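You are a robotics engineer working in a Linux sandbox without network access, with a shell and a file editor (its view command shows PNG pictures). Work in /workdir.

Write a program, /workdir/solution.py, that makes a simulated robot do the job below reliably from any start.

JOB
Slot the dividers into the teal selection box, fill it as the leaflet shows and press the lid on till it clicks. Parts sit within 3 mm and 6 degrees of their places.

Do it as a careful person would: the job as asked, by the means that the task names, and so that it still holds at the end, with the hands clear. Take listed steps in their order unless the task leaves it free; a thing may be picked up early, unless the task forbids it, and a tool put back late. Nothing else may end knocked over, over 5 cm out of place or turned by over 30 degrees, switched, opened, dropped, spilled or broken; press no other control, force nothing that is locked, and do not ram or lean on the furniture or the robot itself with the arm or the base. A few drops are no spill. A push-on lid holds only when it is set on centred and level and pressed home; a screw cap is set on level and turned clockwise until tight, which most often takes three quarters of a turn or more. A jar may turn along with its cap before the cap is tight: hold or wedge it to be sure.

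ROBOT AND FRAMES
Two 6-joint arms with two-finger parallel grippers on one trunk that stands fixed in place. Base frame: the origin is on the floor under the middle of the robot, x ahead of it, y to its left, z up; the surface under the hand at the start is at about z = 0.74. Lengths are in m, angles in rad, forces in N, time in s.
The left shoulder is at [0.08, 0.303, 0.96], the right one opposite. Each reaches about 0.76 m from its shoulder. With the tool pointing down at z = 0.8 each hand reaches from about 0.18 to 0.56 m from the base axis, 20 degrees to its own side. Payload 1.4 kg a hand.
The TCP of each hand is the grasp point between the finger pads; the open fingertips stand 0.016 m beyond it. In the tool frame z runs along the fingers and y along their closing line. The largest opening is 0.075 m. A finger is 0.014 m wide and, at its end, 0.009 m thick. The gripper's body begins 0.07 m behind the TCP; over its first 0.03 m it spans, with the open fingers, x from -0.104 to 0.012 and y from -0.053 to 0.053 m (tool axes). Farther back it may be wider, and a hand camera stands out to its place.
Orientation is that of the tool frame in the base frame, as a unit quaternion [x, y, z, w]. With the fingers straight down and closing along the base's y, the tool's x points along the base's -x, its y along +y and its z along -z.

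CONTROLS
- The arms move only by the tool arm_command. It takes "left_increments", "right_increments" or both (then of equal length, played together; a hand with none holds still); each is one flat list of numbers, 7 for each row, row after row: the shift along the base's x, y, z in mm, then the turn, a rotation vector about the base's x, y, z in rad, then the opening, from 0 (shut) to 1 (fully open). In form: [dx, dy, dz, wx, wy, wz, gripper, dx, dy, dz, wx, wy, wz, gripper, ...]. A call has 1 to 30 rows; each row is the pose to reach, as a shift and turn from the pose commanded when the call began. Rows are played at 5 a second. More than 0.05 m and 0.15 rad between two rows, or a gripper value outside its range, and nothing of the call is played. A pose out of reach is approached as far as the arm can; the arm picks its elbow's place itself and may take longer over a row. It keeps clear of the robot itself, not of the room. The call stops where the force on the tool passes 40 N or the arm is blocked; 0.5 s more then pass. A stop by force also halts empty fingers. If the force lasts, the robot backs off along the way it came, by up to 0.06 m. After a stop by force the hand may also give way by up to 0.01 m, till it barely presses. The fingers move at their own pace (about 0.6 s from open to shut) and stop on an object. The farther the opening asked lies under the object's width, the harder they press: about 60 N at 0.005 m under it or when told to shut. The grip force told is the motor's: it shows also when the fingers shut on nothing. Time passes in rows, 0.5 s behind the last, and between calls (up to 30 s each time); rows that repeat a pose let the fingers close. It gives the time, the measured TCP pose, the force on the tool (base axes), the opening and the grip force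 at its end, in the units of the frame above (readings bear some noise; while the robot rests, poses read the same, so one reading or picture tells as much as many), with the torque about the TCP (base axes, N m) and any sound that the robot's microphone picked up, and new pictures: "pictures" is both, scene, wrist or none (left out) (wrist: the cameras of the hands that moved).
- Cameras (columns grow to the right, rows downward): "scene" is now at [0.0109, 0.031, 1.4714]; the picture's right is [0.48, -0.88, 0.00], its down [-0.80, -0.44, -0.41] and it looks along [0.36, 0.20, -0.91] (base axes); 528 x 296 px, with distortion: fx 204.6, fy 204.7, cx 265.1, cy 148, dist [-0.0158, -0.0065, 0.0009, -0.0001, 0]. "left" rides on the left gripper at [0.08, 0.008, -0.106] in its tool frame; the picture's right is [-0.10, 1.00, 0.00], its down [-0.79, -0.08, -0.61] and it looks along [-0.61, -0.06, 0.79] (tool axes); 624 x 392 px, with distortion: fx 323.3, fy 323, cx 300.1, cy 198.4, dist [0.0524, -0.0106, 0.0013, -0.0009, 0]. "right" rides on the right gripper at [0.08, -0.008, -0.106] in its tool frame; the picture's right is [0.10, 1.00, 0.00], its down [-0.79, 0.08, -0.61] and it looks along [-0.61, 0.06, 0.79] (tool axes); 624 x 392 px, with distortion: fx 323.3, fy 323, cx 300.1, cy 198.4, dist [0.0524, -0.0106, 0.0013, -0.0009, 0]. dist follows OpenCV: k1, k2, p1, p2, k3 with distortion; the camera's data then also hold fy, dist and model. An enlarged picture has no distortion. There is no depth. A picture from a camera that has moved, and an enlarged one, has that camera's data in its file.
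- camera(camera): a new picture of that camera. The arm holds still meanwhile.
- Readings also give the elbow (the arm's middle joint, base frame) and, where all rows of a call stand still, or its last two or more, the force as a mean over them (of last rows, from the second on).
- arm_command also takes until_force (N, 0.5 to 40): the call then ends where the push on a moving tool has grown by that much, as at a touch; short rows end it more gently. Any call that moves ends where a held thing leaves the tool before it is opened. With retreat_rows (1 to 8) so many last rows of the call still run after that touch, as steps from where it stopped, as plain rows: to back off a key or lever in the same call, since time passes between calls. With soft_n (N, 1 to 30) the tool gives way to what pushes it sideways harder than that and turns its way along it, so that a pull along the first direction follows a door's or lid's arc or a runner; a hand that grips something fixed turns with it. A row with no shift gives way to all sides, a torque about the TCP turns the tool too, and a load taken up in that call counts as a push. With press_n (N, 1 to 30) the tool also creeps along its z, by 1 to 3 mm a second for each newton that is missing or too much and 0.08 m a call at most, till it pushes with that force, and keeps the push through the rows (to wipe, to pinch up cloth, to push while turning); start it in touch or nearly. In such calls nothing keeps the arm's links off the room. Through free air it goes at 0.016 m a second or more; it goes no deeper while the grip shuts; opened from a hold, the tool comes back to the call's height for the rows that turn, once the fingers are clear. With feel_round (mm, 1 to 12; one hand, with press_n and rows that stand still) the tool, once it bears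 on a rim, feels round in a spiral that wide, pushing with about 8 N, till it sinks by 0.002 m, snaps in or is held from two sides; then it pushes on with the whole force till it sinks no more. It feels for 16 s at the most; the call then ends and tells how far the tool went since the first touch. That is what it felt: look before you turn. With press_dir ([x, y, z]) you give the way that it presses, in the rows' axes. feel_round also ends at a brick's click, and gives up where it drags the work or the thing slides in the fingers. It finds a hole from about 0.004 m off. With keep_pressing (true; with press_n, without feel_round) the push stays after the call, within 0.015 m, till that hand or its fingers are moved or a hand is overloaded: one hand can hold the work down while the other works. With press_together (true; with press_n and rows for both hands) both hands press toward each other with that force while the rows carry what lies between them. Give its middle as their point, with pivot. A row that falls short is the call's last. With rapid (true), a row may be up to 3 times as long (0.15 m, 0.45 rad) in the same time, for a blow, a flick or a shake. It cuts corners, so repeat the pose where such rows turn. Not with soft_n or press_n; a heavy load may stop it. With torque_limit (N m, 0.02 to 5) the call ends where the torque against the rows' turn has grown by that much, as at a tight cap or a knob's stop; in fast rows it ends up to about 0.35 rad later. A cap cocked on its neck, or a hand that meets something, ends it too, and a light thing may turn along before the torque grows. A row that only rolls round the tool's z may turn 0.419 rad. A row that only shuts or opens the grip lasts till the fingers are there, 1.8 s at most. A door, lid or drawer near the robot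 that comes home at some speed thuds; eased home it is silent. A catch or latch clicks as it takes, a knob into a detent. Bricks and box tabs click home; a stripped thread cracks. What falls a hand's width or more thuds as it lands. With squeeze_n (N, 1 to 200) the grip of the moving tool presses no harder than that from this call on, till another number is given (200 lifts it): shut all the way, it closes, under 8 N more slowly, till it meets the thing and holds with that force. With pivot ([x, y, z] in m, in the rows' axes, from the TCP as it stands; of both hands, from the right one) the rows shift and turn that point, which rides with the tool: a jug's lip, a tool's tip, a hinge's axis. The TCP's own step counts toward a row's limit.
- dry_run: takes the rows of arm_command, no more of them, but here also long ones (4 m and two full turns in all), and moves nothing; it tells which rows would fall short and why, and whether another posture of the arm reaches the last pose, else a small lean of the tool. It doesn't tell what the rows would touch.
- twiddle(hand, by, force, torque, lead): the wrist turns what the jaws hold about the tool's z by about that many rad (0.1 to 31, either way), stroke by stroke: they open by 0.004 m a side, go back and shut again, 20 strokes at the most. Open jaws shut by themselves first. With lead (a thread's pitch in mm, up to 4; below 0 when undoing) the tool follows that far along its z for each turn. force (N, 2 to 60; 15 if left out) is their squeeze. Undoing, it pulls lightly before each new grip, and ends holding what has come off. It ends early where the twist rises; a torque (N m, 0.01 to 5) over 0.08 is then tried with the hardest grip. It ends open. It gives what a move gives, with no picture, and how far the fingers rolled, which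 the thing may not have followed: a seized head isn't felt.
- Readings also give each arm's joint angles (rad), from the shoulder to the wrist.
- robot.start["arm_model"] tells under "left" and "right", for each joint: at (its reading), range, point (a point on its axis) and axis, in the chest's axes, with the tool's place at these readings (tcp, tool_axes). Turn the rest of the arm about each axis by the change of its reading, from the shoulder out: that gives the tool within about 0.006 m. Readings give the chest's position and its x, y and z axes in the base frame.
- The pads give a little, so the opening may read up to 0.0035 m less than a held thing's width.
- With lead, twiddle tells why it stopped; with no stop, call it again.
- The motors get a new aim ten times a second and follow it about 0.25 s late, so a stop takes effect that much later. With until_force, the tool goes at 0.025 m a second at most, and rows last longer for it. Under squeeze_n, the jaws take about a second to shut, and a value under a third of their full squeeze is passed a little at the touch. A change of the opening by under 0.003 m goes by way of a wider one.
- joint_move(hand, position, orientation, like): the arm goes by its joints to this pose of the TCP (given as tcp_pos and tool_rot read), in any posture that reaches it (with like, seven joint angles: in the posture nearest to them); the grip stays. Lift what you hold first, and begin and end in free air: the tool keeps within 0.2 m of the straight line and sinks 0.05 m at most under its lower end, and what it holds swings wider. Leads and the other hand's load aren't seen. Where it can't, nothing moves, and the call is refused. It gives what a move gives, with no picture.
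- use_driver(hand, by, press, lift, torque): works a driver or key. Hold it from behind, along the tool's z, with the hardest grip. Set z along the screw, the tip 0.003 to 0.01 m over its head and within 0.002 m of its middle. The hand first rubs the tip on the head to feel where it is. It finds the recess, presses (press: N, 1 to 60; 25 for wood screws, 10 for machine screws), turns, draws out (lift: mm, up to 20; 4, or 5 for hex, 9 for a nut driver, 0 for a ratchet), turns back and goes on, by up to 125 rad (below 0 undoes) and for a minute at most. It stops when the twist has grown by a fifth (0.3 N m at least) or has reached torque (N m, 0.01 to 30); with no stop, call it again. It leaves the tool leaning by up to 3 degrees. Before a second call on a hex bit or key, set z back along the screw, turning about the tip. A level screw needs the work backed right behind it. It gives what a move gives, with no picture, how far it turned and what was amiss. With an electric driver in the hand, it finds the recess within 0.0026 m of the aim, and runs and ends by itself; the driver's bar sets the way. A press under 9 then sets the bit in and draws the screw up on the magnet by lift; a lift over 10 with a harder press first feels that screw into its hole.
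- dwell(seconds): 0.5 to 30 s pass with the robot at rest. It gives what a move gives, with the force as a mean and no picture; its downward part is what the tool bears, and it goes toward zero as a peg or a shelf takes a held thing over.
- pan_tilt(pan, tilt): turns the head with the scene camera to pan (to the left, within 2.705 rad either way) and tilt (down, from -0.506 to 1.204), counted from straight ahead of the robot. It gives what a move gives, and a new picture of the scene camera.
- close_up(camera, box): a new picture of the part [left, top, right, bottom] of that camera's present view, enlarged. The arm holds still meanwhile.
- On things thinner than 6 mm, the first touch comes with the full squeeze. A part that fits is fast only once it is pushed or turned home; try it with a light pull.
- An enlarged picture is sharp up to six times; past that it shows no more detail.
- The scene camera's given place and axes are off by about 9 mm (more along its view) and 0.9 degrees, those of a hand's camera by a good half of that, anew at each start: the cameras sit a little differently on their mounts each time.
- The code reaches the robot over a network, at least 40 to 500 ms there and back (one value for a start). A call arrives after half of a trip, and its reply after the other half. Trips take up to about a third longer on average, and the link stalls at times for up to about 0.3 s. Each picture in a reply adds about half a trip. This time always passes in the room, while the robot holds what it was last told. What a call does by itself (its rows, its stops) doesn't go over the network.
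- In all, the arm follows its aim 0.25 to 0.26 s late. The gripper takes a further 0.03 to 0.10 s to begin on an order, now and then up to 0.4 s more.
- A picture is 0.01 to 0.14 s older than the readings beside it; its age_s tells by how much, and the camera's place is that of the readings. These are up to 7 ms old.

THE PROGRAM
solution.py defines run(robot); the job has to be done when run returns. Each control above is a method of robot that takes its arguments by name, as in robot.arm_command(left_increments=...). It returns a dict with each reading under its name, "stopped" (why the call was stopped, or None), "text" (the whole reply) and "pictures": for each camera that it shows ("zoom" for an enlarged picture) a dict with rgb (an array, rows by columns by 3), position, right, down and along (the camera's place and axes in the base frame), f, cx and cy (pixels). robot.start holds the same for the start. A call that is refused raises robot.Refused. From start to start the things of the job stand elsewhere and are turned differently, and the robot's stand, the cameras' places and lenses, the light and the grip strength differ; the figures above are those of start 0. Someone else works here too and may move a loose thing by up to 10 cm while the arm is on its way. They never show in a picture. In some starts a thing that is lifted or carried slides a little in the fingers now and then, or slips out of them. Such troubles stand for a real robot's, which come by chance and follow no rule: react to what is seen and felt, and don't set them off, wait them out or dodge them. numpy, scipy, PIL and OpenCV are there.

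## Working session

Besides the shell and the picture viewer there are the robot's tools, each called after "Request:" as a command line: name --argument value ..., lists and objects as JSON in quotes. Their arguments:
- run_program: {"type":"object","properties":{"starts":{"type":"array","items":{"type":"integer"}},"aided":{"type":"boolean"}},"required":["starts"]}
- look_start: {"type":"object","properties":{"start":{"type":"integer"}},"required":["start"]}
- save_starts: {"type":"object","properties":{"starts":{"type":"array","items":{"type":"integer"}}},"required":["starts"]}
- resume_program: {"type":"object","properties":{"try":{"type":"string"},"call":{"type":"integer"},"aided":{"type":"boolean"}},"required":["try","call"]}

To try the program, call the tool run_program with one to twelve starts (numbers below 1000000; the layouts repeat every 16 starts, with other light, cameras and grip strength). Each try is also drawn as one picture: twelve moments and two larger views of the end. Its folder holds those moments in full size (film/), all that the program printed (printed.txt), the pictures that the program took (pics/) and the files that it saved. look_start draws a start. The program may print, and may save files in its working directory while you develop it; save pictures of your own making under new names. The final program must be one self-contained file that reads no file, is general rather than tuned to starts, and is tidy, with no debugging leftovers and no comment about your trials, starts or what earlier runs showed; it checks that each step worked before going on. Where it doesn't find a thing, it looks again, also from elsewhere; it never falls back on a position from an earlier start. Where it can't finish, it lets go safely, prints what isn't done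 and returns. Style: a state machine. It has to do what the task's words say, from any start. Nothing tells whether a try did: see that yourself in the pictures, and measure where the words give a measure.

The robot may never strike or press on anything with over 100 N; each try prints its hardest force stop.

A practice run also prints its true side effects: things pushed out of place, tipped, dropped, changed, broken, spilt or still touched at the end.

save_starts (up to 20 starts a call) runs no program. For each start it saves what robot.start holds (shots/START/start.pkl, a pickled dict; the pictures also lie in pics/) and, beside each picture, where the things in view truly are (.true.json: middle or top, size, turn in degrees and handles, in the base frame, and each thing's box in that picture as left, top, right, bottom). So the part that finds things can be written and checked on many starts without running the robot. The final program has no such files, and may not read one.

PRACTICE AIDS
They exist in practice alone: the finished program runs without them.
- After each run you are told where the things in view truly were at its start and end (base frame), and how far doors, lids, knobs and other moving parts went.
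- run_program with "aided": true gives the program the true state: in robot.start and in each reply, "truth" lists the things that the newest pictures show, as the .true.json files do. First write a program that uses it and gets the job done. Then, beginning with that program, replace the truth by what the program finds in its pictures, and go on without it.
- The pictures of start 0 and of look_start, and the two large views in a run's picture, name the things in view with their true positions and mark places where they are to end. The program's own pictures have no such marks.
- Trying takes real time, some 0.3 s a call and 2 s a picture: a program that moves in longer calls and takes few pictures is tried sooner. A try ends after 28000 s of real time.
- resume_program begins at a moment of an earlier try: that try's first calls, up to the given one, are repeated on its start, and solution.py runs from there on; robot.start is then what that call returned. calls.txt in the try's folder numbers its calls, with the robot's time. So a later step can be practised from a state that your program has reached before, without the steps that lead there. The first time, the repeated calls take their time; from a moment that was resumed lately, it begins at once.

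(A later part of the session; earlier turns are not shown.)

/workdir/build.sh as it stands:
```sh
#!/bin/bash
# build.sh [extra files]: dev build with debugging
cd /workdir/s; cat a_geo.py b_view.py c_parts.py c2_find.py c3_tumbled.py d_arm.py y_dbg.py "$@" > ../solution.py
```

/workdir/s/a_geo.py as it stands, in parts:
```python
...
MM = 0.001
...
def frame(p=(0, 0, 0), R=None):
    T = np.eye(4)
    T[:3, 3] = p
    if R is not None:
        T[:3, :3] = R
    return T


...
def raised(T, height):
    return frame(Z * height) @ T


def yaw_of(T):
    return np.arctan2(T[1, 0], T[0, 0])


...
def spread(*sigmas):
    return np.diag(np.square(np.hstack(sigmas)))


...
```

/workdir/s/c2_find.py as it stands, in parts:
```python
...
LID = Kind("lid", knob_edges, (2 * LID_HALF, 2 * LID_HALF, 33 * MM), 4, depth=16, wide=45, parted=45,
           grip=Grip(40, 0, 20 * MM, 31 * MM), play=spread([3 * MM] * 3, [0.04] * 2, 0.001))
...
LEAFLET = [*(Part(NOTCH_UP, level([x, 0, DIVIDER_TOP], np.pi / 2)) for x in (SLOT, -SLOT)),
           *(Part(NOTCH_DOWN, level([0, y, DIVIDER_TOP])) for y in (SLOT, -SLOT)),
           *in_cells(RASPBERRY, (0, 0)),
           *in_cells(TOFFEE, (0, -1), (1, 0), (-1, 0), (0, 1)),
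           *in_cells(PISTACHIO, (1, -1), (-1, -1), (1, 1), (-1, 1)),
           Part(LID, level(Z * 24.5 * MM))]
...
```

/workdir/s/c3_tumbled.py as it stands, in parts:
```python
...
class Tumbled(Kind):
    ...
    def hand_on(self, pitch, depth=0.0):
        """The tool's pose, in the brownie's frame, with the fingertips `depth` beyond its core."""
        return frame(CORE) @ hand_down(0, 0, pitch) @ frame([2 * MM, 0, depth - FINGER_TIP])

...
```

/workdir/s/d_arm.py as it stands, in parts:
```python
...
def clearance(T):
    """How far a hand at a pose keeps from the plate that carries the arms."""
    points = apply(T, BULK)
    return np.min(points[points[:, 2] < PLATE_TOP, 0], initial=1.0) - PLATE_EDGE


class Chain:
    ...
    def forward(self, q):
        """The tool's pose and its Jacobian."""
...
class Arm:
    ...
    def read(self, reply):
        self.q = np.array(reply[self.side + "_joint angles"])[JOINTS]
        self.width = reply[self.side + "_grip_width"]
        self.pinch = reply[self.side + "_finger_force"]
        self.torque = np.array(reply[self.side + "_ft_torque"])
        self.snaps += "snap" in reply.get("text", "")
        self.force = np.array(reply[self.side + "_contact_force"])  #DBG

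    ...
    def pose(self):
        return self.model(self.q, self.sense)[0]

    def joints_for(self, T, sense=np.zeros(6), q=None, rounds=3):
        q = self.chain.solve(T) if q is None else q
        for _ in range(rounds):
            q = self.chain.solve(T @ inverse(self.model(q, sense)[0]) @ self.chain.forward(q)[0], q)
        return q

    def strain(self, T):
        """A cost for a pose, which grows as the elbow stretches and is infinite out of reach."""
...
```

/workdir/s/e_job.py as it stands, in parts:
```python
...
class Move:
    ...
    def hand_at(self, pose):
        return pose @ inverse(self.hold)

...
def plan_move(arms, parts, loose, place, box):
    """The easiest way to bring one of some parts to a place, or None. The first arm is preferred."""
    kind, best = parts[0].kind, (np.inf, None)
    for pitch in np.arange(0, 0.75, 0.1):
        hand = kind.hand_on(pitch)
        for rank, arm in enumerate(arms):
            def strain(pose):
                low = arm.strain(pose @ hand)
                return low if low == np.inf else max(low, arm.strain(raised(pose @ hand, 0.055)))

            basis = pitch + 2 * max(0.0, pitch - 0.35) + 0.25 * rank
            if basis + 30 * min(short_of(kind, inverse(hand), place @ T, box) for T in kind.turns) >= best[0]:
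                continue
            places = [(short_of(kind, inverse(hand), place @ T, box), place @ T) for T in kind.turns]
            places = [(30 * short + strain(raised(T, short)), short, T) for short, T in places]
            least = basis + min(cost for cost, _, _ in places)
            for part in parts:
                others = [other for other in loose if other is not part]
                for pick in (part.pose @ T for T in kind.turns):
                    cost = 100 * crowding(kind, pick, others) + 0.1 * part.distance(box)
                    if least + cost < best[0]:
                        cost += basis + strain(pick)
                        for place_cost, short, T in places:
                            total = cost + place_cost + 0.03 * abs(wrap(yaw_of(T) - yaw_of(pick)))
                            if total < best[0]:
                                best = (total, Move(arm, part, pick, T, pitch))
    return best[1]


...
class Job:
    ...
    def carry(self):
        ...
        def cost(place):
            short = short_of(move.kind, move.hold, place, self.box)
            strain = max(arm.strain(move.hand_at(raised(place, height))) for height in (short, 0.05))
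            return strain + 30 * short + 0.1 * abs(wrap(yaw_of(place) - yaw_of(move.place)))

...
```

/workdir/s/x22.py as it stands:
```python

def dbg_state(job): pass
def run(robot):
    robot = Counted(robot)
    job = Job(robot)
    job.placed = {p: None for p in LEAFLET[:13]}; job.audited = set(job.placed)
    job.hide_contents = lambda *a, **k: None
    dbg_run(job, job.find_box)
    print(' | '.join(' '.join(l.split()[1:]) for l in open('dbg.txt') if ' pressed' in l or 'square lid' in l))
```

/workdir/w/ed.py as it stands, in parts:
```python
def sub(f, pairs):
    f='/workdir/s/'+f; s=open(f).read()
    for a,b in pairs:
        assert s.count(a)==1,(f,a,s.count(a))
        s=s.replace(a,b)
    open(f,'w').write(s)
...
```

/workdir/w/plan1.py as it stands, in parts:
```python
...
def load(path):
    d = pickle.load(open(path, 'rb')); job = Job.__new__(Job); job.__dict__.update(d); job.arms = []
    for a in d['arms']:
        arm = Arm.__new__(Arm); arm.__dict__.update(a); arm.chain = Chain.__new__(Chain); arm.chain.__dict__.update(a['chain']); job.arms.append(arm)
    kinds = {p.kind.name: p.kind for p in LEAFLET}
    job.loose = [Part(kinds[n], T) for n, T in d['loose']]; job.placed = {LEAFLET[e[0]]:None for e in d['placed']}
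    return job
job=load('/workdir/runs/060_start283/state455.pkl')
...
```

```bash
cd /workdir && awk '$1>=56 && $1<=75' runs/067_start272/dbg.txt | tr -s ' ' | cut -c1-200; ls w/*.py | tr '\n' ' '; sed -n 1,25p w/plan1.py
```

```text
57 follow right [-4.7 -0.3 5. -1.7 -3.2 0.2] leads [[-6, -32, -24, -23, -17, -11], [8, 23, 19, 22, 20, 14]]
58 seek held [ -5.8 0.1 -0.3 20.3 -201.5 2. ] share 0.95 n 20 w 25.9
58 square lid 1.5 deg, 3.1
58 -- align
59 follow right [ 0.5 7.9 -2.6 11.4 -3.9 1.3] leads [[-6, -32, -24, -30, -17, -11], [7, 19, 21, 22, 23, 13]]
60 seek held [ 2.1 -0. -2. 0.9 -10. 0. ] share 1.00 n 19 w 25.8
60 box right [ 0.2 -0.4 0.2 1.4 -0.8 -1.6] share 0.62 n 83 s 0.5
60 align [ 3.8 1.5 -4.3 13.6 -19.1 0.9]
61 follow right [-4.4 7.3 6.1 0.6 -9.9 -3.2] leads [[-4, -36, -24, -30, -17, -9], [7, 19, 17, 22, 29, 13]]
61 trim [ 3. 2.2 -1.1]
62 follow right [ 2. 2. 0. 7.7 -9.2 0. ] leads [[-4, -36, -24, -36, -17, -9], [7, 19, 17, 22, 35, 13]]
62 trim [ 3.2 1.3 -3. ]
63 follow right [ 2. 0. 0. 9.2 -14.1 -2.9] leads [[-4, -36, -24, -42, -17, -9], [7, 19, 17, 22, 38, 15]]
63 trim [ 4. 0.7 -7.2]
64 follow right [ 1. 0. 0. 9. -13.7 -2.6] leads [[-4, -36, -24, -46, -17, -9], [7, 19, 17, 22, 38, 17]]
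64 trim [ 3.7 0.9 -5.7]
65 follow right [ 0. 0. 0. 6.9 -14.8 -3.5] leads [[-4, -36, -24, -46, -17, -9], [7, 19, 17, 22, 38, 20]]
65 trim [ 3.2 0.6 -5.5]
66 follow right [ 0. 0. 0. 6.3 -13.1 -3.4] leads [[-4, -36, -24, -46, -17, -9], [7, 19, 17, 22, 38, 22]]
66 trim [ 2.9 0.5 -5.4]
67 follow right [ 2. 2. 0. 6.4 -10.5 -1.4] leads [[-4, -36, -24, -46, -17, -9], [7, 19, 17, 22, 38, 23]]
68 seek held [ 0.3 -0. -0.5 1.5 -2. 0. ] share 1.00 n 19 w 25.8
68 box right [ 0. -0.1 0. 0.4 -1.3 -5.9] share 0.59 n 85 s 1.3
68 align [ 3.6 0.6 -6.3 13. -3. 9.9]
69 follow right [ 4.9 3.5 1.6 7. -1.6 11.7] leads [[-7, -38, -24, -46, -17, -9], [7, 19, 17, 18, 38, 16]]
69 trim [3. 1.8 6.4]
70 follow right [ 1. 2. 0. -12.7 9.5 6.9] leads [[-7, -38, -24, -37, -17, -14], [7, 19, 17, 18, 31, 16]]
70 trim [-1.3 -1.3 8.5]
71 follow right [ 0. -2. 0. -9.7 -5.1 -5. ] leads [[-7, -38, -24, -37, -13, -10], [7, 19, 17, 24, 31, 16]]
71 trim [-0.5 -3.1 -4.1]
72 follow right [0. 2. 0. 7.9 2.7 1.6] leads [[-7, -38, -24, -37, -13, -10], [7, 19, 17, 19, 29, 15]]
72 trim [0.4 1.6 0.5]
73 follow right [ 2. 0. 0. -7.9 1. 0. ] leads [[-7, -38, -24, -31, -13, -10], [7, 19, 17, 19, 29, 15]]
73 trim [-0. -1.6 -1.4]
74 follow right [2. 0. 0. 3.6 6.3 0. ] leads [[-7, -38, -24, -31, -13, -10], [7, 19, 17, 16, 25, 15]]
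74 trim [ 0.1 0.2 -2.5]
75 seek held [ 4.1 0. -5. 3.1 161.1 -0.3] share 1.00 n 23 w 25.8
75 box right [-1.6 1.4 0. 3.7 0.7 1.1] share 0.61 n 95 s 1.9
75 align [ 2.4 1.6 -5.7 18.8 185.8 -0.5]
75 -- recover
75 RECOVER 25.8 [297. 82.3 831.1]
w/an1.py w/an2.py w/arm0.py w/base0.py w/box0.py w/cl.py w/divs.py w/drops.py w/ed.py w/fal.py w/fal2.py w/fal3.py w/fal4.py w/fitb.py w/fitl.py w/fl.py w/grips.py w/hues.py w/hv.py w/kin0.py w/knob.py w/knob2.py w/lib0.py w/lid2.py w/lid3.py w/lidset.py w/lint.py w/m.py w/mod.py w/mont.py w/mt.py w/nud.py w/plan1.py w/pre.py w/scene.py w/shares.py w/slips.py w/sq.py w/sv.py w/t1.py w/t10.py w/t11.py w/t12.py w/t13.py w/t14.py w/t2.py w/t3.py w/t4.py w/t5.py w/t6.py w/tf.py w/tp.py w/vis0.py import sys; sys.path.insert(0,'/workdir/w')
from lidset import *
import time
class Rb:
    def dwell(s,**k): return None
def load(path):
    d = pickle.load(open(path, 'rb')); job = Job.__new__(Job); job.__dict__.update(d); job.arms = []
    for a in d['arms']:
        arm = Arm.__new__(Arm); arm.__dict__.update(a); arm.chain = Chain.__new__(Chain); arm.chain.__dict__.update(a['chain']); job.arms.append(arm)
    kinds = {p.kind.name: p.kind for p in LEAFLET}
    job.loose = [Part(kinds[n], T) for n, T in d['loose']]; job.placed = {LEAFLET[e[0]]:None for e in d['placed']}
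    return job
job=load('/workdir/runs/060_start283/state455.pkl')
goal=job.goal
for name,R,dz in (('side x',turn(Y*np.pi/2),20),('side y',turn(X*np.pi/2),20),('rolled',turn(X*0.7)@turn(Y*np.pi/2),38),('upside',turn(X*np.pi),15)):
    core=apply(job.box@goal.pose,[0,0,-0.03+dz*MM])
    part=Part(TUMBLED[PISTACHIO],frame(core,R)@frame(-CORE)); t=time.time()
    m=plan_righting(job.arms,part,job.vacant[:3],blocks_of(job.box,job.known()),Counter())
    print(name,m.arm.side,DBG['plan'],round(time.time()-t,1), m.kind.wide, np.round(m.kind.grip,4))
    e=m.looks(apply(inverse(m.pick),core+[0,0.05,0.15])); pts=apply(m.pick,np.concatenate([x.points for x in e]))
    e2=part.kind.model()(apply(inverse(part.pose),core+[0,0.05,0.15])); print(len(pts),np.abs(np.sort(pts,0)-np.sort(apply(part.pose,np.concatenate([x.points for x in e2])),0)).max(), apply(m.place,m.kind.corners)[:,2].min(), np.round(m.hand_at(m.pick)[:3,:3],1).tolist())
```

```bash
cd /workdir && cat w/lidset.py | head -20; cat > w/lid4.py <<'P'
import sys,glob; sys.path.insert(0,'/workdir/w')
src=open('/workdir/w/plan1.py').read().split("job=load(")[0]; exec(src)
for run in ('060_start272','060_start280','060_start274'):
    fs=sorted(glob.glob('/workdir/runs/%s/state*.pkl'%run)); job=load(fs[-3]); arm=job.arms[1]
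    print(run, job.box[:2,3])
    for T in LID.turns:
        P=job.box@LEAFLET[-1].pose@T
        for pitch in (0,0.2):
            H=P@LID.hand_on(pitch)
            out=[]
            for dz in (0,-0.02,-0.04):
                q=arm.joints_for(raised(H,dz)); out.append('%.0f/%.2f'%(1000*clearance(arm.chain.forward(q)[0]),arm.strain(raised(H,dz))))
            print('  yaw %4.0f pitch %.1f z %.3f'%(np.degrees(yaw_of(P)),pitch,H[2,3]),out,np.round(q,2).tolist())
P
python3 w/lid4.py
```

```text
import sys, glob, re, json, pickle, os
sys.path.insert(0,'/workdir/w')
import numpy as np, cv2
src=''.join(open('/workdir/s/'+f).read() for f in ('a_geo.py','b_view.py','c_parts.py','c2_find.py','c3_tumbled.py','d_arm.py','y_dbg.py','e_job.py'))
exec(src)
def dbg(*a,**k): pass
DBG['draw']=False
def pics_of(run):
    calls=[l.split() for l in open(run+'/calls.txt')]
    idx=[int(c[0]) for c in calls if c[0].isdigit() and c[3] in ('camera','close_up','pan_tilt')]
    fs=sorted([f for f in glob.glob(run+'/pics/*.png') if not os.path.basename(f).startswith('000_')],key=lambda f:int(os.path.basename(f).split('_')[0]))
    return dict(zip(idx,fs)) if len(idx)==len(fs) else None
def picture(f):
    d=json.load(open(f[:-4]+'.json')); d['rgb']=cv2.imread(f)[...,::-1]; return d
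def collect(run):
    out=[]; P=None
    lines=open(run+'/dbg.txt').read().split('\n'); side=None; grasp=0
    for i,l in enumerate(lines):
        m=re.match(r'(\d+) == 13 lid (\w+) .*pitch ([\d.]+)',l)
        if m:
060_start272 [0.3 0.1]
  yaw    0 pitch 0.0 z 0.809 ['103/0.00', '103/0.00', '98/0.00'] [0.97, 0.96, 1.27, 0.87, 1.55, 0.98]
  yaw    0 pitch 0.2 z 0.810 ['91/0.00', '87/0.00', '-18/inf'] [1.04, 0.84, 1.46, 0.69, 1.73, 1.05]
  yaw   90 pitch 0.0 z 0.809 ['56/0.07', '51/0.03', '51/0.01'] [1.1, 1.02, 1.14, 0.93, 1.56, -0.46]
  yaw   90 pitch 0.2 z 0.810 ['56/0.00', '52/0.00', '52/0.00'] [1.06, 0.83, 1.48, 0.61, 1.46, -0.49]
  yaw -180 pitch 0.0 z 0.809 ['52/0.00', '30/0.00', '5/0.00'] [1.15, 0.8, 1.57, 0.72, 1.56, -1.98]
  yaw -180 pitch 0.2 z 0.810 ['70/inf', '59/inf', '47/inf'] [1.07, 0.87, 1.41, 0.91, 1.39, -2.07]
  yaw  -90 pitch 0.0 z 0.809 ['57/inf', '53/inf', '53/inf'] [1.0, 0.74, 1.68, 0.67, 1.55, 2.58]
  yaw  -90 pitch 0.2 z 0.810 ['57/inf', '53/inf', '52/inf'] [1.05, 0.88, 1.39, 0.99, 1.66, 2.63]
060_start280 [ 0.3 -0. ]
  yaw   -0 pitch 0.0 z 0.809 ['107/0.00', '107/0.00', '102/0.00'] [0.82, 0.74, 1.7, 0.72, 1.58, 0.73]
  yaw   -0 pitch 0.2 z 0.810 ['95/0.00', '92/0.00', '-10/inf'] [0.89, 0.62, 1.88, 0.52, 1.73, 0.79]
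  yaw   90 pitch 0.0 z 0.809 ['60/0.00', '57/0.00', '57/0.00'] [0.97, 0.75, 1.67, 0.73, 1.59, -0.69]
  yaw   90 pitch 0.2 z 0.810 ['67/0.00', '59/0.00', '58/0.00'] [0.92, 0.62, 1.89, 0.49, 1.46, -0.73]
  yaw  180 pitch 0.0 z 0.809 ['50/inf', '35/inf', '11/inf'] [1.01, 0.57, 2.0, 0.57, 1.59, -2.23]
  yaw  180 pitch 0.2 z 0.810 ['75/inf', '63/inf', '52/inf'] [0.92, 0.65, 1.83, 0.79, 1.43, -2.32]
  yaw  -90 pitch 0.0 z 0.809 ['59/inf', '58/inf', '58/inf'] [0.82, 0.56, 2.03, 0.55, 1.58, 2.3]
  yaw  -90 pitch 0.2 z 0.810 ['58/inf', '57/inf', '57/inf'] [0.89, 0.65, 1.83, 0.81, 1.71, 2.38]
060_start274 [0.3 0. ]
  yaw    0 pitch 0.0 z 0.809 ['159/0.00', '159/0.00', '154/0.00'] [0.81, 0.97, 1.24, 0.92, 1.58, 0.77]
  yaw    0 pitch 0.2 z 0.810 ['147/0.00', '144/0.00', '41/0.00'] [0.87, 0.83, 1.49, 0.68, 1.73, 0.82]
  yaw   90 pitch 0.0 z 0.809 ['113/0.00', '108/0.00', '108/0.00'] [0.95, 0.99, 1.21, 0.93, 1.59, -0.67]
  yaw   90 pitch 0.2 z 0.810 ['114/0.00', '110/0.00', '109/0.00'] [0.9, 0.83, 1.49, 0.65, 1.46, -0.71]
  yaw -180 pitch 0.0 z 0.809 ['108/inf', '86/inf', '62/inf'] [0.97, 0.76, 1.64, 0.72, 1.59, -2.22]
  yaw -180 pitch 0.2 z 0.810 ['126/inf', '114/inf', '103/inf'] [0.9, 0.86, 1.44, 0.95, 1.43, -2.3]
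  yaw  -90 pitch 0.0 z 0.809 ['114/inf', '110/inf', '110/inf'] [0.82, 0.75, 1.67, 0.7, 1.57, 2.34]
  yaw  -90 pitch 0.2 z 0.810 ['110/inf', '109/inf', '109/inf'] [0.88, 0.86, 1.43, 0.98, 1.7, 2.41]
```

```bash
cd /workdir && sed -n 1,150p s/c2_find.py; cat w/ed.py
```

```text
def circle(radius, z, angles, centre=(0, 0), **looks):
    out = np.c_[np.cos(angles), np.sin(angles), 0 * angles]
    return Edge(out * radius + [*centre, z], np.cross(Z, out), out, **looks)


def dot_edges(kind):
    angles = np.linspace(0, 2 * np.pi, 8 if len(kind.dots) > 1 else 20, endpoint=False)
    return [circle(kind.dot_radius, 0.2 * MM, angles, dot, tone=-LIGHT) for dot in kind.dots]


def brownie_edges(eye, kind, width=BROWNIE, boxed=False):
    """The top's far edges, the layers of the near sides and the dots; `width` is that along y."""
    edges = []
    for normal in SIDES:
        along = np.cross(Z, normal)
        s = np.linspace(-16, 16, 13)[:, None] * MM * along
        beyond = eye @ normal - BROWNIE / 2
        if beyond > 0.11 * eye[2]:
            layers = kind.layers[:1] if boxed else kind.layers
            edges += [Edge(normal * BROWNIE / 2 - Z * depth + s, along, -Z) for depth in layers]
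        elif beyond < 0.025 * eye[2]:
            axis = normal * (BROWNIE / 2 - 1.1 * MM) - Z * 1.1 * MM
            outward = unit(np.cross(axis - eye, along))
            outward *= np.sign(outward @ normal)
            edges.append(Edge(axis + outward * 1.1 * MM + s, along, outward, least=1.5))
    edges += dot_edges(kind)
    for edge in edges:
        edge.points = edge.points * [1, width / BROWNIE, 1]
    return edges


def divider_edges(eye, _kind, racked=False):
    """In the rack, the top's edges. Over the box, the outline, whether seen from above or side on."""
    s = np.linspace(-72, 72, 37)[:, None] * MM
    whole = s[np.abs(np.abs(s[:, 0]) - SLOT) > 5 * MM]
    half, near = DIVIDER / 2, Y * np.sign(eye[1])
    side_on = abs(eye[1]) > 0.2 * eye[2] and not racked
    inner = np.abs(whole[:, 0]) < (40 * MM if racked else 1)
    edges = []
    for part, tone in ((whole[inner], LIGHT if racked or side_on else -TEAL), (whole[~inner], None)):
        edges += [Edge(part * X - near * half[1], X, -near, tone, 4),
                  Edge(part * X + near * half[1] - Z * (0 if racked else DIVIDER[2]), X, near, tone, 4)]
    for end in (X, -X):
        facing = eye @ end > half[0]
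        if side_on:
            corner = end * half[0] + near * half[1] * (-1 if facing else 1)
            edges.append(Edge(corner - Z * np.linspace(5, 17, 7)[:, None] * MM, Z, end, least=4, span=0))
        else:
            corner = end * (half[0] - MM) - Z * (DIVIDER[2] - MM if facing else MM)
            edges.append(Edge(np.tile(corner, (4, 1)), Y, end, least=3, span=0))
    return edges


def knob_edges(eye, _kind):
    """The outline of the teal knob on the clear lid; all round it there is more red."""
    heading = np.arctan2(eye[1], eye[0])
    return [circle(13.55 * MM, -0.4 * MM, heading + np.pi + np.linspace(-1.6, 1.6, 19), tone=-X),
            circle(13.85 * MM, -21 * MM, heading + np.linspace(-1.1, 1.1, 13), tone=-X)]


# The squeeze, the opening that the fingers may not pass, the least and most opening of a sound hold,
# and the opening beyond which it is a light one.
Grip = namedtuple("Grip", "squeeze stop least most light", defaults=[np.inf])


class Kind:
    """A kind of part, with how it is seen and gripped. A part's frame lies in the middle of its top."""

    # How far over its grip the hand takes aim, and how freely the part may lie by then.
    hover, play = 25 * MM, spread([3 * MM] * 2, 1.0 * MM, [0.01] * 2, 0.05)

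    def __init__(self, name, edges, size, turns, depth, wide, parted, grip, **looks):
        self.name, self.edges, self.size = name, edges, np.array(size)
        self.turns = [level(0, 2 * np.pi * i / turns) for i in range(turns)]
        self.depth, self.wide, self.parted = (length * MM for length in (depth, wide, parted))
        self.grip = grip
        # How high over the box's rim it is carried: a wide part hangs lower if it tilts in the fingers.
        self.headroom = 12 * MM + 0.18 * (size[0] - BROWNIE)
        self.__dict__.update(looks)
        self.corners = np.array([[x, y, z] for x in (-0.5, 0.5) for y in (-0.5, 0.5) for z in (0, -1)]) * self.size

    def model(self, **options):
        return lambda eye: self.edges(eye, self, **options)

    def hand_on(self, pitch, depth=None):
        """The tool's pose, in the part's frame, for a grip that leans by `pitch`."""
        T = hand_down(0, 0, pitch)
        T[:3, 3] = Z * (6 * MM * abs(np.sin(pitch)) - (depth or self.depth)) - T[:3, :3] @ [-2 * MM, 0, FINGER_TIP]
        return T

    def nearest(self, pose, other):
        """The one among a part's like poses that is turned most nearly as another pose."""
        return max((pose @ T for T in self.turns), key=lambda T: T[:3, 0] @ other[:3, 0])


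def divider(name):
    return Kind(name, divider_edges, DIVIDER, 2, depth=9, wide=22, parted=18, grip=Grip(40, 0, 1 * MM, 5 * MM))


def brownie(name, grip, foods, layers, dot_radius, dots=((0, 0),)):
    """`foods` are those of the dots and then of the layers from the top down; `layers` are the depths between them."""
    return Kind(name, brownie_edges, (BROWNIE, BROWNIE, BROWNIE_HEIGHT), 4, depth=9, wide=55, parted=46, grip=grip,
                foods=foods.split(), layers=np.array(layers) * MM, dot_radius=dot_radius * MM, dots=np.array(dots) * MM)


FUDGY = Grip(1.3, 32.5 * MM, 24 * MM, 38.4 * MM, 36.5 * MM)
CAKEY = Grip(1.5, 0, 24 * MM, 39.8 * MM, 39.35 * MM)
NOTCH_UP, NOTCH_DOWN = divider("notch-up divider"), divider("notch-down divider")
RASPBERRY = brownie("raspberry brownie", FUDGY, "pink pink chocolate chocolate", (4.5, 28.9), 5.95)
TOFFEE = brownie("toffee brownie", FUDGY, "chocolate caramel chocolate cake", (6.4, 21), 8.95)
PISTACHIO = brownie("pistachio blondie", CAKEY, "nut white cake cake", (0.9, 28.9), 2.8,
                    [(x, y) for x in (-9, 9) for y in (-9, 9)])
LID = Kind("lid", knob_edges, (2 * LID_HALF, 2 * LID_HALF, 33 * MM), 4, depth=16, wide=45, parted=45,
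           grip=Grip(40, 0, 20 * MM, 31 * MM), play=spread([3 * MM] * 3, [0.04] * 2, 0.001))
DIVIDERS, BROWNIES = (NOTCH_UP, NOTCH_DOWN), (RASPBERRY, TOFFEE, PISTACHIO)


class Part:
    def __init__(self, kind, pose):
        self.kind, self.pose = kind, pose

    def distance(self, pose):
        return np.linalg.norm(self.pose[:2, 3] - pose[:2, 3])


def in_cells(kind, *cells):
    return [Part(kind, level([i * CELL, j * CELL, BROWNIE_HEIGHT - BOX_DEPTH])) for i, j in cells]


# The leaflet's steps, as places in the box's frame.
DIVIDER_TOP = -13 * MM
LEAFLET = [*(Part(NOTCH_UP, level([x, 0, DIVIDER_TOP], np.pi / 2)) for x in (SLOT, -SLOT)),
           *(Part(NOTCH_DOWN, level([0, y, DIVIDER_TOP])) for y in (SLOT, -SLOT)),
           *in_cells(RASPBERRY, (0, 0)),
           *in_cells(TOFFEE, (0, -1), (1, 0), (-1, 0), (0, 1)),
           *in_cells(PISTACHIO, (1, -1), (-1, -1), (1, 1), (-1, 1)),
           Part(LID, level(Z * 24.5 * MM))]


# ---------------------------------------------------------------- finding things

class Plan:
    """The tints of some views, laid flat onto a level plane."""

    STEP = 1.5 * MM

    def __init__(self, views, height, low, high):
        self.views = views
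        x, y = (np.arange(a, b, self.STEP) for a, b in zip(low, high))
        self.points = np.stack(np.broadcast_arrays(x[:, None], y, height), -1)
def sub(f, pairs):
    f='/workdir/s/'+f; s=open(f).read()
    for a,b in pairs:
        assert s.count(a)==1,(f,a,s.count(a))
        s=s.replace(a,b)
    open(f,'w').write(s)
def between(f, a, b, new):
    f='/workdir/s/'+f; s=open(f).read()
    assert s.count(a)==1,(f,a,s.count(a))
    i=s.index(a); j=s.index(b,i+len(a)) if b else len(s)
    open(f,'w').write(s[:i]+new+s[j:])
```

```bash
cd /workdir && python3 - <<'P'
import sys; sys.path.insert(0,'w')
from ed import *
sub('c2_find.py',[("""    hover, play = 25 * MM, spread([3 * MM] * 2, 1.0 * MM, [0.01] * 2, 0.05)
""","""    hover, play = 25 * MM, spread([3 * MM] * 2, 1.0 * MM, [0.01] * 2, 0.05)
    # How far under its place the soft arm must be free to aim, to press it home.
    sink = 0.0
"""),
("depth=16, wide=45, parted=45,\n","depth=16, wide=45, parted=45, sink=50 * MM,\n")])
sub('e_job.py',[("""            def strain(pose):
                low = arm.strain(pose @ hand)
""","""            def strain(pose, sink=0.0):
                low = arm.strain(raised(pose @ hand, -sink))
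"""),
("strain(raised(T, short)), short, T)","strain(raised(T, short), kind.sink), short, T)"),
("for height in (short, 0.05))","for height in (short - move.kind.sink, 0.05))")])
P
cat > w/lid5.py <<'P'
import sys,glob; sys.path.insert(0,'/workdir/w')
src=open('/workdir/w/plan1.py').read().split("job=load(")[0]; exec(src)
seen=set()
for d in sorted(glob.glob('/workdir/runs/060_*')+glob.glob('/workdir/runs/064_*')+glob.glob('/workdir/runs/056_*')):
    n=int(d.split('start')[-1])%16
    if n in seen: continue
    seen.add(n)
    job=load(sorted(glob.glob(d+'/state*.pkl'))[0]); lids=[p for p in job.loose if p.kind is LID]
    out=[]
    for sink in (0,0.05):
        LID.sink=sink
        m=plan_move(job.arms[::-1],lids,lids,job.box@LEAFLET[-1].pose,job.box)
        out.append(m and '%s %4.0f>%4.0f p%.1f s%.2f'%(m.arm.side,np.degrees(yaw_of(m.pick)),np.degrees(yaw_of(m.place)),m.pitch,m.arm.strain(m.hand_at(m.place))))
    print(n,np.round(job.box[:2,3],2).tolist(),out)
P
python3 w/lid5.py
```

```text
4 [0.38, 0.09] ['right   -7>  90 p0.4 s0.00', 'right   -7>  90 p0.4 s0.00']
5 [0.39, 0.11] ['right   21>  90 p0.4 s0.00', 'right   21>  90 p0.4 s0.00']
6 [0.39, -0.12] ['right   91>  90 p0.0 s0.00', 'right   91>  90 p0.0 s0.00']
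7 [0.32, -0.1] ['right   76>  90 p0.0 s0.00', 'right   76>  90 p0.0 s0.00']
8 [0.3, -0.01] ['right   93>  90 p0.0 s0.00', 'right   93>  90 p0.0 s0.00']
9 [0.37, -0.02] ['right -108>  90 p0.0 s0.00', 'right -108>  90 p0.0 s0.00']
10 [0.39, 0.04] ['right   92>  90 p0.2 s0.00', 'right   92>  90 p0.2 s0.00']
11 [0.4, -0.07] ['right   91>  90 p0.0 s0.00', 'right   91>  90 p0.0 s0.00']
12 [0.36, -0.03] ['right  113>  89 p0.0 s0.00', 'right  113>  89 p0.0 s0.00']
13 [0.38, -0.1] ['right   97>  89 p0.0 s0.00', 'right   97>  89 p0.0 s0.00']
14 [0.4, -0.11] ['right   86>  90 p0.0 s0.00', 'right   86>  90 p0.0 s0.00']
15 [0.41, 0.09] ['right   75>  89 p0.4 s0.00', 'right   75>  89 p0.4 s0.00']
0 [0.3, 0.08] ['right  -98>-180 p0.0 s0.00', 'right  -98>-180 p0.0 s0.00']
1 [0.4, -0.02] ['right  105>  90 p0.0 s0.00', 'right  105>  90 p0.0 s0.00']
2 [0.34, 0.03] ['right    5>   0 p0.0 s0.00', 'right    5>   0 p0.0 s0.00']
3 [0.34, -0.02] ['right   84>  90 p0.0 s0.00', 'right   84>  90 p0.0 s0.00']
```

```bash
cd /workdir && python3 - <<'P'
import sys; sys.path.insert(0,'w')
from ed import *
sub('c2_find.py',[("""    # How far under its place the soft arm must be free to aim, to press it home.
    sink = 0.0
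""","""    # How far beyond its place, down and towards the robot, the soft arm must be free to aim as it presses.
    leeway = np.eye(4)
"""),
("parted=45, sink=50 * MM,\n","parted=45,\n           leeway=frame([-20 * MM, 0, -50 * MM]),\n")])
sub('e_job.py',[("""            def strain(pose, sink=0.0):
                low = arm.strain(raised(pose @ hand, -sink))
""","""            def strain(pose, leeway=np.eye(4)):
                low = arm.strain(leeway @ pose @ hand)
"""),
("kind.sink), short, T)","kind.leeway), short, T)"),
("""            strain = max(arm.strain(move.hand_at(raised(place, height))) for height in (short - move.kind.sink, 0.05))
""","""            poses = move.kind.leeway @ raised(place, short), raised(place, 0.05)
            strain = max(arm.strain(move.hand_at(pose)) for pose in poses)
""")])
P
sed -i 's/for sink in (0,0.05):/for lw in (np.eye(4),frame([-0.02,0,-0.05])):/; s/LID.sink=sink/LID.leeway=lw/' w/lid5.py; python3 w/lid5.py; ./build.sh e_job.py x22.py
```

```text
4 [0.38, 0.09] ['right   -7>  90 p0.4 s0.00', 'right   -7>  90 p0.4 s0.00']
5 [0.39, 0.11] ['right   21>  90 p0.4 s0.00', 'right   21>  90 p0.4 s0.00']
6 [0.39, -0.12] ['right   91>  90 p0.0 s0.00', 'right   91>  90 p0.0 s0.00']
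7 [0.32, -0.1] ['right   76>  90 p0.0 s0.00', 'right   76>  90 p0.0 s0.00']
8 [0.3, -0.01] ['right   93>  90 p0.0 s0.00', 'right   93>  90 p0.0 s0.00']
9 [0.37, -0.02] ['right -108>  90 p0.0 s0.00', 'right -108>  90 p0.0 s0.00']
10 [0.39, 0.04] ['right   92>  90 p0.2 s0.00', 'right   92>  90 p0.2 s0.00']
11 [0.4, -0.07] ['right   91>  90 p0.0 s0.00', 'right   91>  90 p0.0 s0.00']
12 [0.36, -0.03] ['right  113>  89 p0.0 s0.00', 'right  113>  89 p0.0 s0.00']
13 [0.38, -0.1] ['right   97>  89 p0.0 s0.00', 'right   97>  89 p0.0 s0.00']
14 [0.4, -0.11] ['right   86>  90 p0.0 s0.00', 'right   86>  90 p0.0 s0.00']
15 [0.41, 0.09] ['right   75>  89 p0.4 s0.00', 'right   75>  89 p0.4 s0.00']
0 [0.3, 0.08] ['right  -98>-180 p0.0 s0.00', 'right   82>  90 p0.1 s0.00']
1 [0.4, -0.02] ['right  105>  90 p0.0 s0.00', 'right  105>  90 p0.0 s0.00']
2 [0.34, 0.03] ['right    5>   0 p0.0 s0.00', 'right    5>   0 p0.0 s0.00']
3 [0.34, -0.02] ['right   84>  90 p0.0 s0.00', 'right   84>  90 p0.0 s0.00']
```

Request:
run_program --starts '[288,272,256,240,224,208,216,232,263,258]'

```text
start 288: the program ran to its end; ended at 140 s after 74 calls; force stops 0; side effects: none; picture: runs/068_start288/film.png
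truly, at the start (base frame, m): 
truly, at the end (base frame, m): 
The box is filled and its lid is on.
square lid -8.3 deg, 612.6 | square lid -7.7 deg, 60.0 | square lid -0.5 deg, 36.7 | pressed [-0.3 0.7 -5.5 -0.3 -3.5 -1.9] [-0.1 -0.9 24.4] True

start 272: the program ran to its end; ended at 131 s after 91 calls; force stops 0; side effects: none; picture: runs/068_start272/film.png
truly, at the start (base frame, m): 
truly, at the end (base frame, m): 
The box is filled and its lid is on.
square lid -7.7 deg, 572.8 | square lid -7.7 deg, 42.8 | square lid -0.5 deg, 38.5 | pressed [-0.1 0.8 -4.1 -3.1 3.6 -0.8] [ 0. 0.7 22.7] True

start 256: the program ran to its end; ended at 128 s after 71 calls; force stops 0; side effects: none; picture: runs/068_start256/film.png
truly, at the start (base frame, m): 
truly, at the end (base frame, m): 
The box is filled and its lid is on.
square lid -8.3 deg, 526.8 | square lid -8.3 deg, 70.4 | square lid 0.0 deg, 39.6 | pressed [ 1.6 -1.4 -5.1 -3.1 -3.6 -2.9] [-0.7 0.3 23.8] True

start 240: the program ran to its end; ended at 164 s after 98 calls; force stops 0; side effects: none; picture: runs/068_start240/film.png
truly, at the start (base frame, m): 
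truly, at the end (base frame, m): 
The box is filled and its lid is on.
square lid -8.3 deg, 654.5 | square lid -7.7 deg, 30.8 | square lid 0.0 deg, 68.1 | square lid 0.0 deg, 64.2 | pressed [ 0.4 0.2 -4.8 -9.4 -9.1 -0.1] [ 0.2 2. 22.8] True

start 224: the program ran to its end; ended at 128 s after 78 calls; force stops 0; side effects: none; picture: runs/068_start224/film.png
truly, at the start (base frame, m): 
truly, at the end (base frame, m): 
The box is filled and its lid is on.
square lid -7.7 deg, 579.8 | square lid -7.2 deg, 31.0 | square lid -0.5 deg, 66.3 | pressed [-0.6 -1.6 -6.6 -0.1 -8.7 -1.2] [ 1. -0.3 22.8] True

start 208: the program ran to its end; ended at 154 s after 100 calls; force stops 0; side effects: none; picture: runs/068_start208/film.png
truly, at the start (base frame, m): 
truly, at the end (base frame, m): 
The box is filled and its lid is on.
square lid -7.7 deg, 564.0 | square lid -7.7 deg, 34.8 | square lid -7.7 deg, 460.2 | square lid -7.7 deg, 54.5 | square lid 0.0 deg, 40.6 | pressed [ 1.1 0.7 -4.8 -9.1 -9.2 3.9] [ 1.8 3.5 24. ] True

start 216: the program ran to its end; ended at 132 s after 93 calls; force stops 0; side effects: none; picture: runs/068_start216/film.png
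truly, at the start (base frame, m): cream divider middle [0.209, -0.256, 0.759], turned -89.0 degrees; cream divider middle [0.242, -0.255, 0.759], turned -89.0 degrees; cream divider middle [0.275, -0.255, 0.759], turned -89.0 degrees; cream divider middle [0.308, -0.254, 0.759], turned -89.0 degrees; raspberry brownie middle [0.325, 0.152, 0.759], turned -92.0 degrees; toffee brownie middle [0.349, 0.277, 0.759], turned 94.0 degrees; toffee brownie middle [0.413, 0.287, 0.759], turned -94.0 degrees; toffee brownie middle [0.504, 0.29, 0.759], turned 147.0 degrees; toffee brownie middle [0.483, 0.21, 0.759], turned -92.0 degrees; pistachio blondie middle [0.308, 0.219, 0.759], turned 3.0 degrees; pistachio blondie middle [0.407, 0.216, 0.759], turned -94.0 degrees; pistachio blondie middle [0.409, 0.131, 0.759], turned 13.0 degrees; pistachio blondie middle [0.477, 0.139, 0.759], turned -92.0 degrees; clear lid middle [0.461, -0.258, 0.756], turned -86.0 degrees; pink tip cover middle [0.246, 0.51, 0.761], turned -90.0 degrees; orange tip cover middle [0.309, 0.51, 0.761], turned -90.0 degrees
truly, at the end (base frame, m): cream divider middle [0.209, -0.256, 0.759], turned -89.0 degrees; cream divider middle [0.242, -0.255, 0.759], turned -89.0 degrees; cream divider middle [0.275, -0.255, 0.759], turned -89.0 degrees; cream divider middle [0.308, -0.254, 0.759], turned -89.0 degrees; raspberry brownie middle [0.325, 0.152, 0.759], turned -92.0 degrees; toffee brownie middle [0.349, 0.277, 0.759], turned 94.0 degrees; toffee brownie middle [0.413, 0.287, 0.759], turned -94.0 degrees; toffee brownie middle [0.504, 0.29, 0.759], turned 147.0 degrees; toffee brownie middle [0.483, 0.21, 0.759], turned -92.0 degrees; pistachio blondie middle [0.308, 0.219, 0.759], turned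 3.0 degrees; pistachio blondie middle [0.407, 0.216, 0.759], turned -94.0 degrees; pistachio blondie middle [0.409, 0.131, 0.759], turned 13.0 degrees; pistachio blondie middle [0.477, 0.139, 0.759], turned -92.0 degrees; clear lid middle [0.29, -0.014, 0.793], turned -90.0 degrees; orange tip cover middle [0.309, 0.51, 0.761], turned -90.0 degrees; pink tip cover middle [0.246, 0.51, 0.761], turned -90.0 degrees
The box is filled and its lid is on.
square lid 3.6 deg, 691.0 | square lid 3.6 deg, 64.5 | square lid 4.6 deg, 743.6 | square lid 4.1 deg, 37.0 | square lid -0.5 deg, 55.4 | pressed [-2. -0.1 -4.4 -5.9 1.4 -4.6] [-2.9 -3.8 25.9] True

start 232: the program ran to its end; ended at 114 s after 75 calls; force stops 0; side effects: none; picture: runs/068_start232/film.png
truly, at the start (base frame, m): cream divider middle [0.209, -0.256, 0.759], turned -89.0 degrees; cream divider middle [0.242, -0.255, 0.759], turned -89.0 degrees; cream divider middle [0.275, -0.255, 0.759], turned -89.0 degrees; cream divider middle [0.308, -0.254, 0.759], turned -89.0 degrees; raspberry brownie middle [0.325, 0.152, 0.759], turned -92.0 degrees; toffee brownie middle [0.349, 0.277, 0.759], turned 94.0 degrees; toffee brownie middle [0.413, 0.287, 0.759], turned -94.0 degrees; toffee brownie middle [0.504, 0.29, 0.759], turned 147.0 degrees; toffee brownie middle [0.483, 0.21, 0.759], turned -92.0 degrees; pistachio blondie middle [0.308, 0.219, 0.759], turned 3.0 degrees; pistachio blondie middle [0.407, 0.216, 0.759], turned -94.0 degrees; pistachio blondie middle [0.409, 0.131, 0.759], turned 13.0 degrees; pistachio blondie middle [0.477, 0.139, 0.759], turned -92.0 degrees; clear lid middle [0.461, -0.258, 0.756], turned -86.0 degrees; teal selection box middle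 [0.29, -0.015, 0.765], turned -90.0 degrees; brownie tray middle [0.407, 0.216, 0.745], turned -95.0 degrees
truly, at the end (base frame, m): cream divider middle [0.209, -0.256, 0.759], turned -89.0 degrees; cream divider middle [0.242, -0.255, 0.759], turned -89.0 degrees; cream divider middle [0.275, -0.255, 0.759], turned -89.0 degrees; cream divider middle [0.308, -0.254, 0.759], turned -89.0 degrees; raspberry brownie middle [0.325, 0.152, 0.759], turned -92.0 degrees; toffee brownie middle [0.349, 0.277, 0.759], turned 94.0 degrees; toffee brownie middle [0.413, 0.287, 0.759], turned -94.0 degrees; toffee brownie middle [0.504, 0.29, 0.759], turned 147.0 degrees; toffee brownie middle [0.483, 0.21, 0.759], turned -92.0 degrees; pistachio blondie middle [0.308, 0.219, 0.759], turned 3.0 degrees; pistachio blondie middle [0.407, 0.216, 0.759], turned -94.0 degrees; pistachio blondie middle [0.409, 0.131, 0.759], turned 13.0 degrees; pistachio blondie middle [0.477, 0.139, 0.759], turned -92.0 degrees; clear lid middle [0.29, -0.015, 0.793], turned -89.0 degrees; orange tip cover middle [0.309, 0.51, 0.761], turned -90.0 degrees; green tip cover middle [0.372, 0.51, 0.761], turned -90.0 degrees
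The box is filled and its lid is on.
square lid 3.6 deg, 677.2 | square lid 3.6 deg, 73.7 | square lid -0.5 deg, 56.6 | pressed [ 0.7 -0.7 -3.8 -4. -3.2 -3.3] [-3.1 -1.8 27.1] True

start 263: the program ran to its end; ended at 107 s after 71 calls; force stops 0; side effects: none; picture: runs/068_start263/film.png
truly, at the start (base frame, m): 
truly, at the end (base frame, m): 
The box is filled and its lid is on.
square lid -13.9 deg, 475.8 | square lid -12.9 deg, 87.9 | square lid -0.5 deg, 64.0 | pressed [ 0.2 -0.6 -2.6 -1.8 4. 1.7] [-4.5 -1.9 29.1] True

start 258: the program ran to its end; ended at 115 s after 77 calls; force stops 0; side effects: none; picture: runs/068_start258/film.png
truly, at the start (base frame, m): cream divider middle [0.233, -0.203, 0.759], turned -77.0 degrees; cream divider middle [0.266, -0.195, 0.759], turned -77.0 degrees; cream divider middle [0.298, -0.188, 0.759], turned -77.0 degrees; cream divider middle [0.33, -0.18, 0.759], turned -77.0 degrees; raspberry brownie middle [0.301, 0.283, 0.759], turned 165.0 degrees; toffee brownie middle [0.344, 0.434, 0.759], turned -114.0 degrees; toffee brownie middle [0.415, 0.408, 0.759], turned -109.0 degrees; toffee brownie middle [0.487, 0.381, 0.759], turned -112.0 degrees; toffee brownie middle [0.462, 0.315, 0.759], turned -107.0 degrees; pistachio blondie middle [0.307, 0.356, 0.759], turned -74.0 degrees; pistachio blondie middle [0.396, 0.353, 0.759], turned 171.0 degrees; pistachio blondie middle [0.366, 0.274, 0.759], turned -112.0 degrees; pistachio blondie middle [0.438, 0.248, 0.759], turned -107.0 degrees; clear lid middle [0.463, -0.215, 0.756], turned 5.0 degrees; teal selection box middle [0.34, 0.035, 0.765], turned -90.0 degrees; brownie tray middle [0.391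, 0.341, 0.745], turned -110.0 degrees
truly, at the end (base frame, m): cream divider middle [0.233, -0.203, 0.759], turned -77.0 degrees; cream divider middle [0.266, -0.195, 0.759], turned -77.0 degrees; cream divider middle [0.298, -0.188, 0.759], turned -77.0 degrees; cream divider middle [0.33, -0.18, 0.759], turned -77.0 degrees; raspberry brownie middle [0.301, 0.283, 0.759], turned 165.0 degrees; toffee brownie middle [0.344, 0.434, 0.759], turned -114.0 degrees; toffee brownie middle [0.415, 0.408, 0.759], turned -109.0 degrees; toffee brownie middle [0.487, 0.381, 0.759], turned -112.0 degrees; toffee brownie middle [0.462, 0.315, 0.759], turned -107.0 degrees; pistachio blondie middle [0.307, 0.356, 0.759], turned -74.0 degrees; pistachio blondie middle [0.396, 0.353, 0.759], turned 171.0 degrees; pistachio blondie middle [0.366, 0.274, 0.759], turned -112.0 degrees; pistachio blondie middle [0.438, 0.248, 0.759], turned -107.0 degrees; clear lid middle [0.34, 0.035, 0.793], turned 0.0 degrees; pink tip cover middle [0.296, 0.56, 0.761], turned -90.0 degrees; orange tip cover middle [0.359, 0.56, 0.761], turned -90.0 degrees
The box is filled and its lid is on.
square lid 5.7 deg, 475.0 | square lid 5.7 deg, 175.3 | square lid -0.5 deg, 58.8 | pressed [-0.1 -0.1 -3.8 4.7 9.6 -2.4] [ 1.2 0.1 23.2] True
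```

```bash
cd /workdir && cp -r s s_bak_068 && ./build.sh e_job.py
```

```text
(no output)
```

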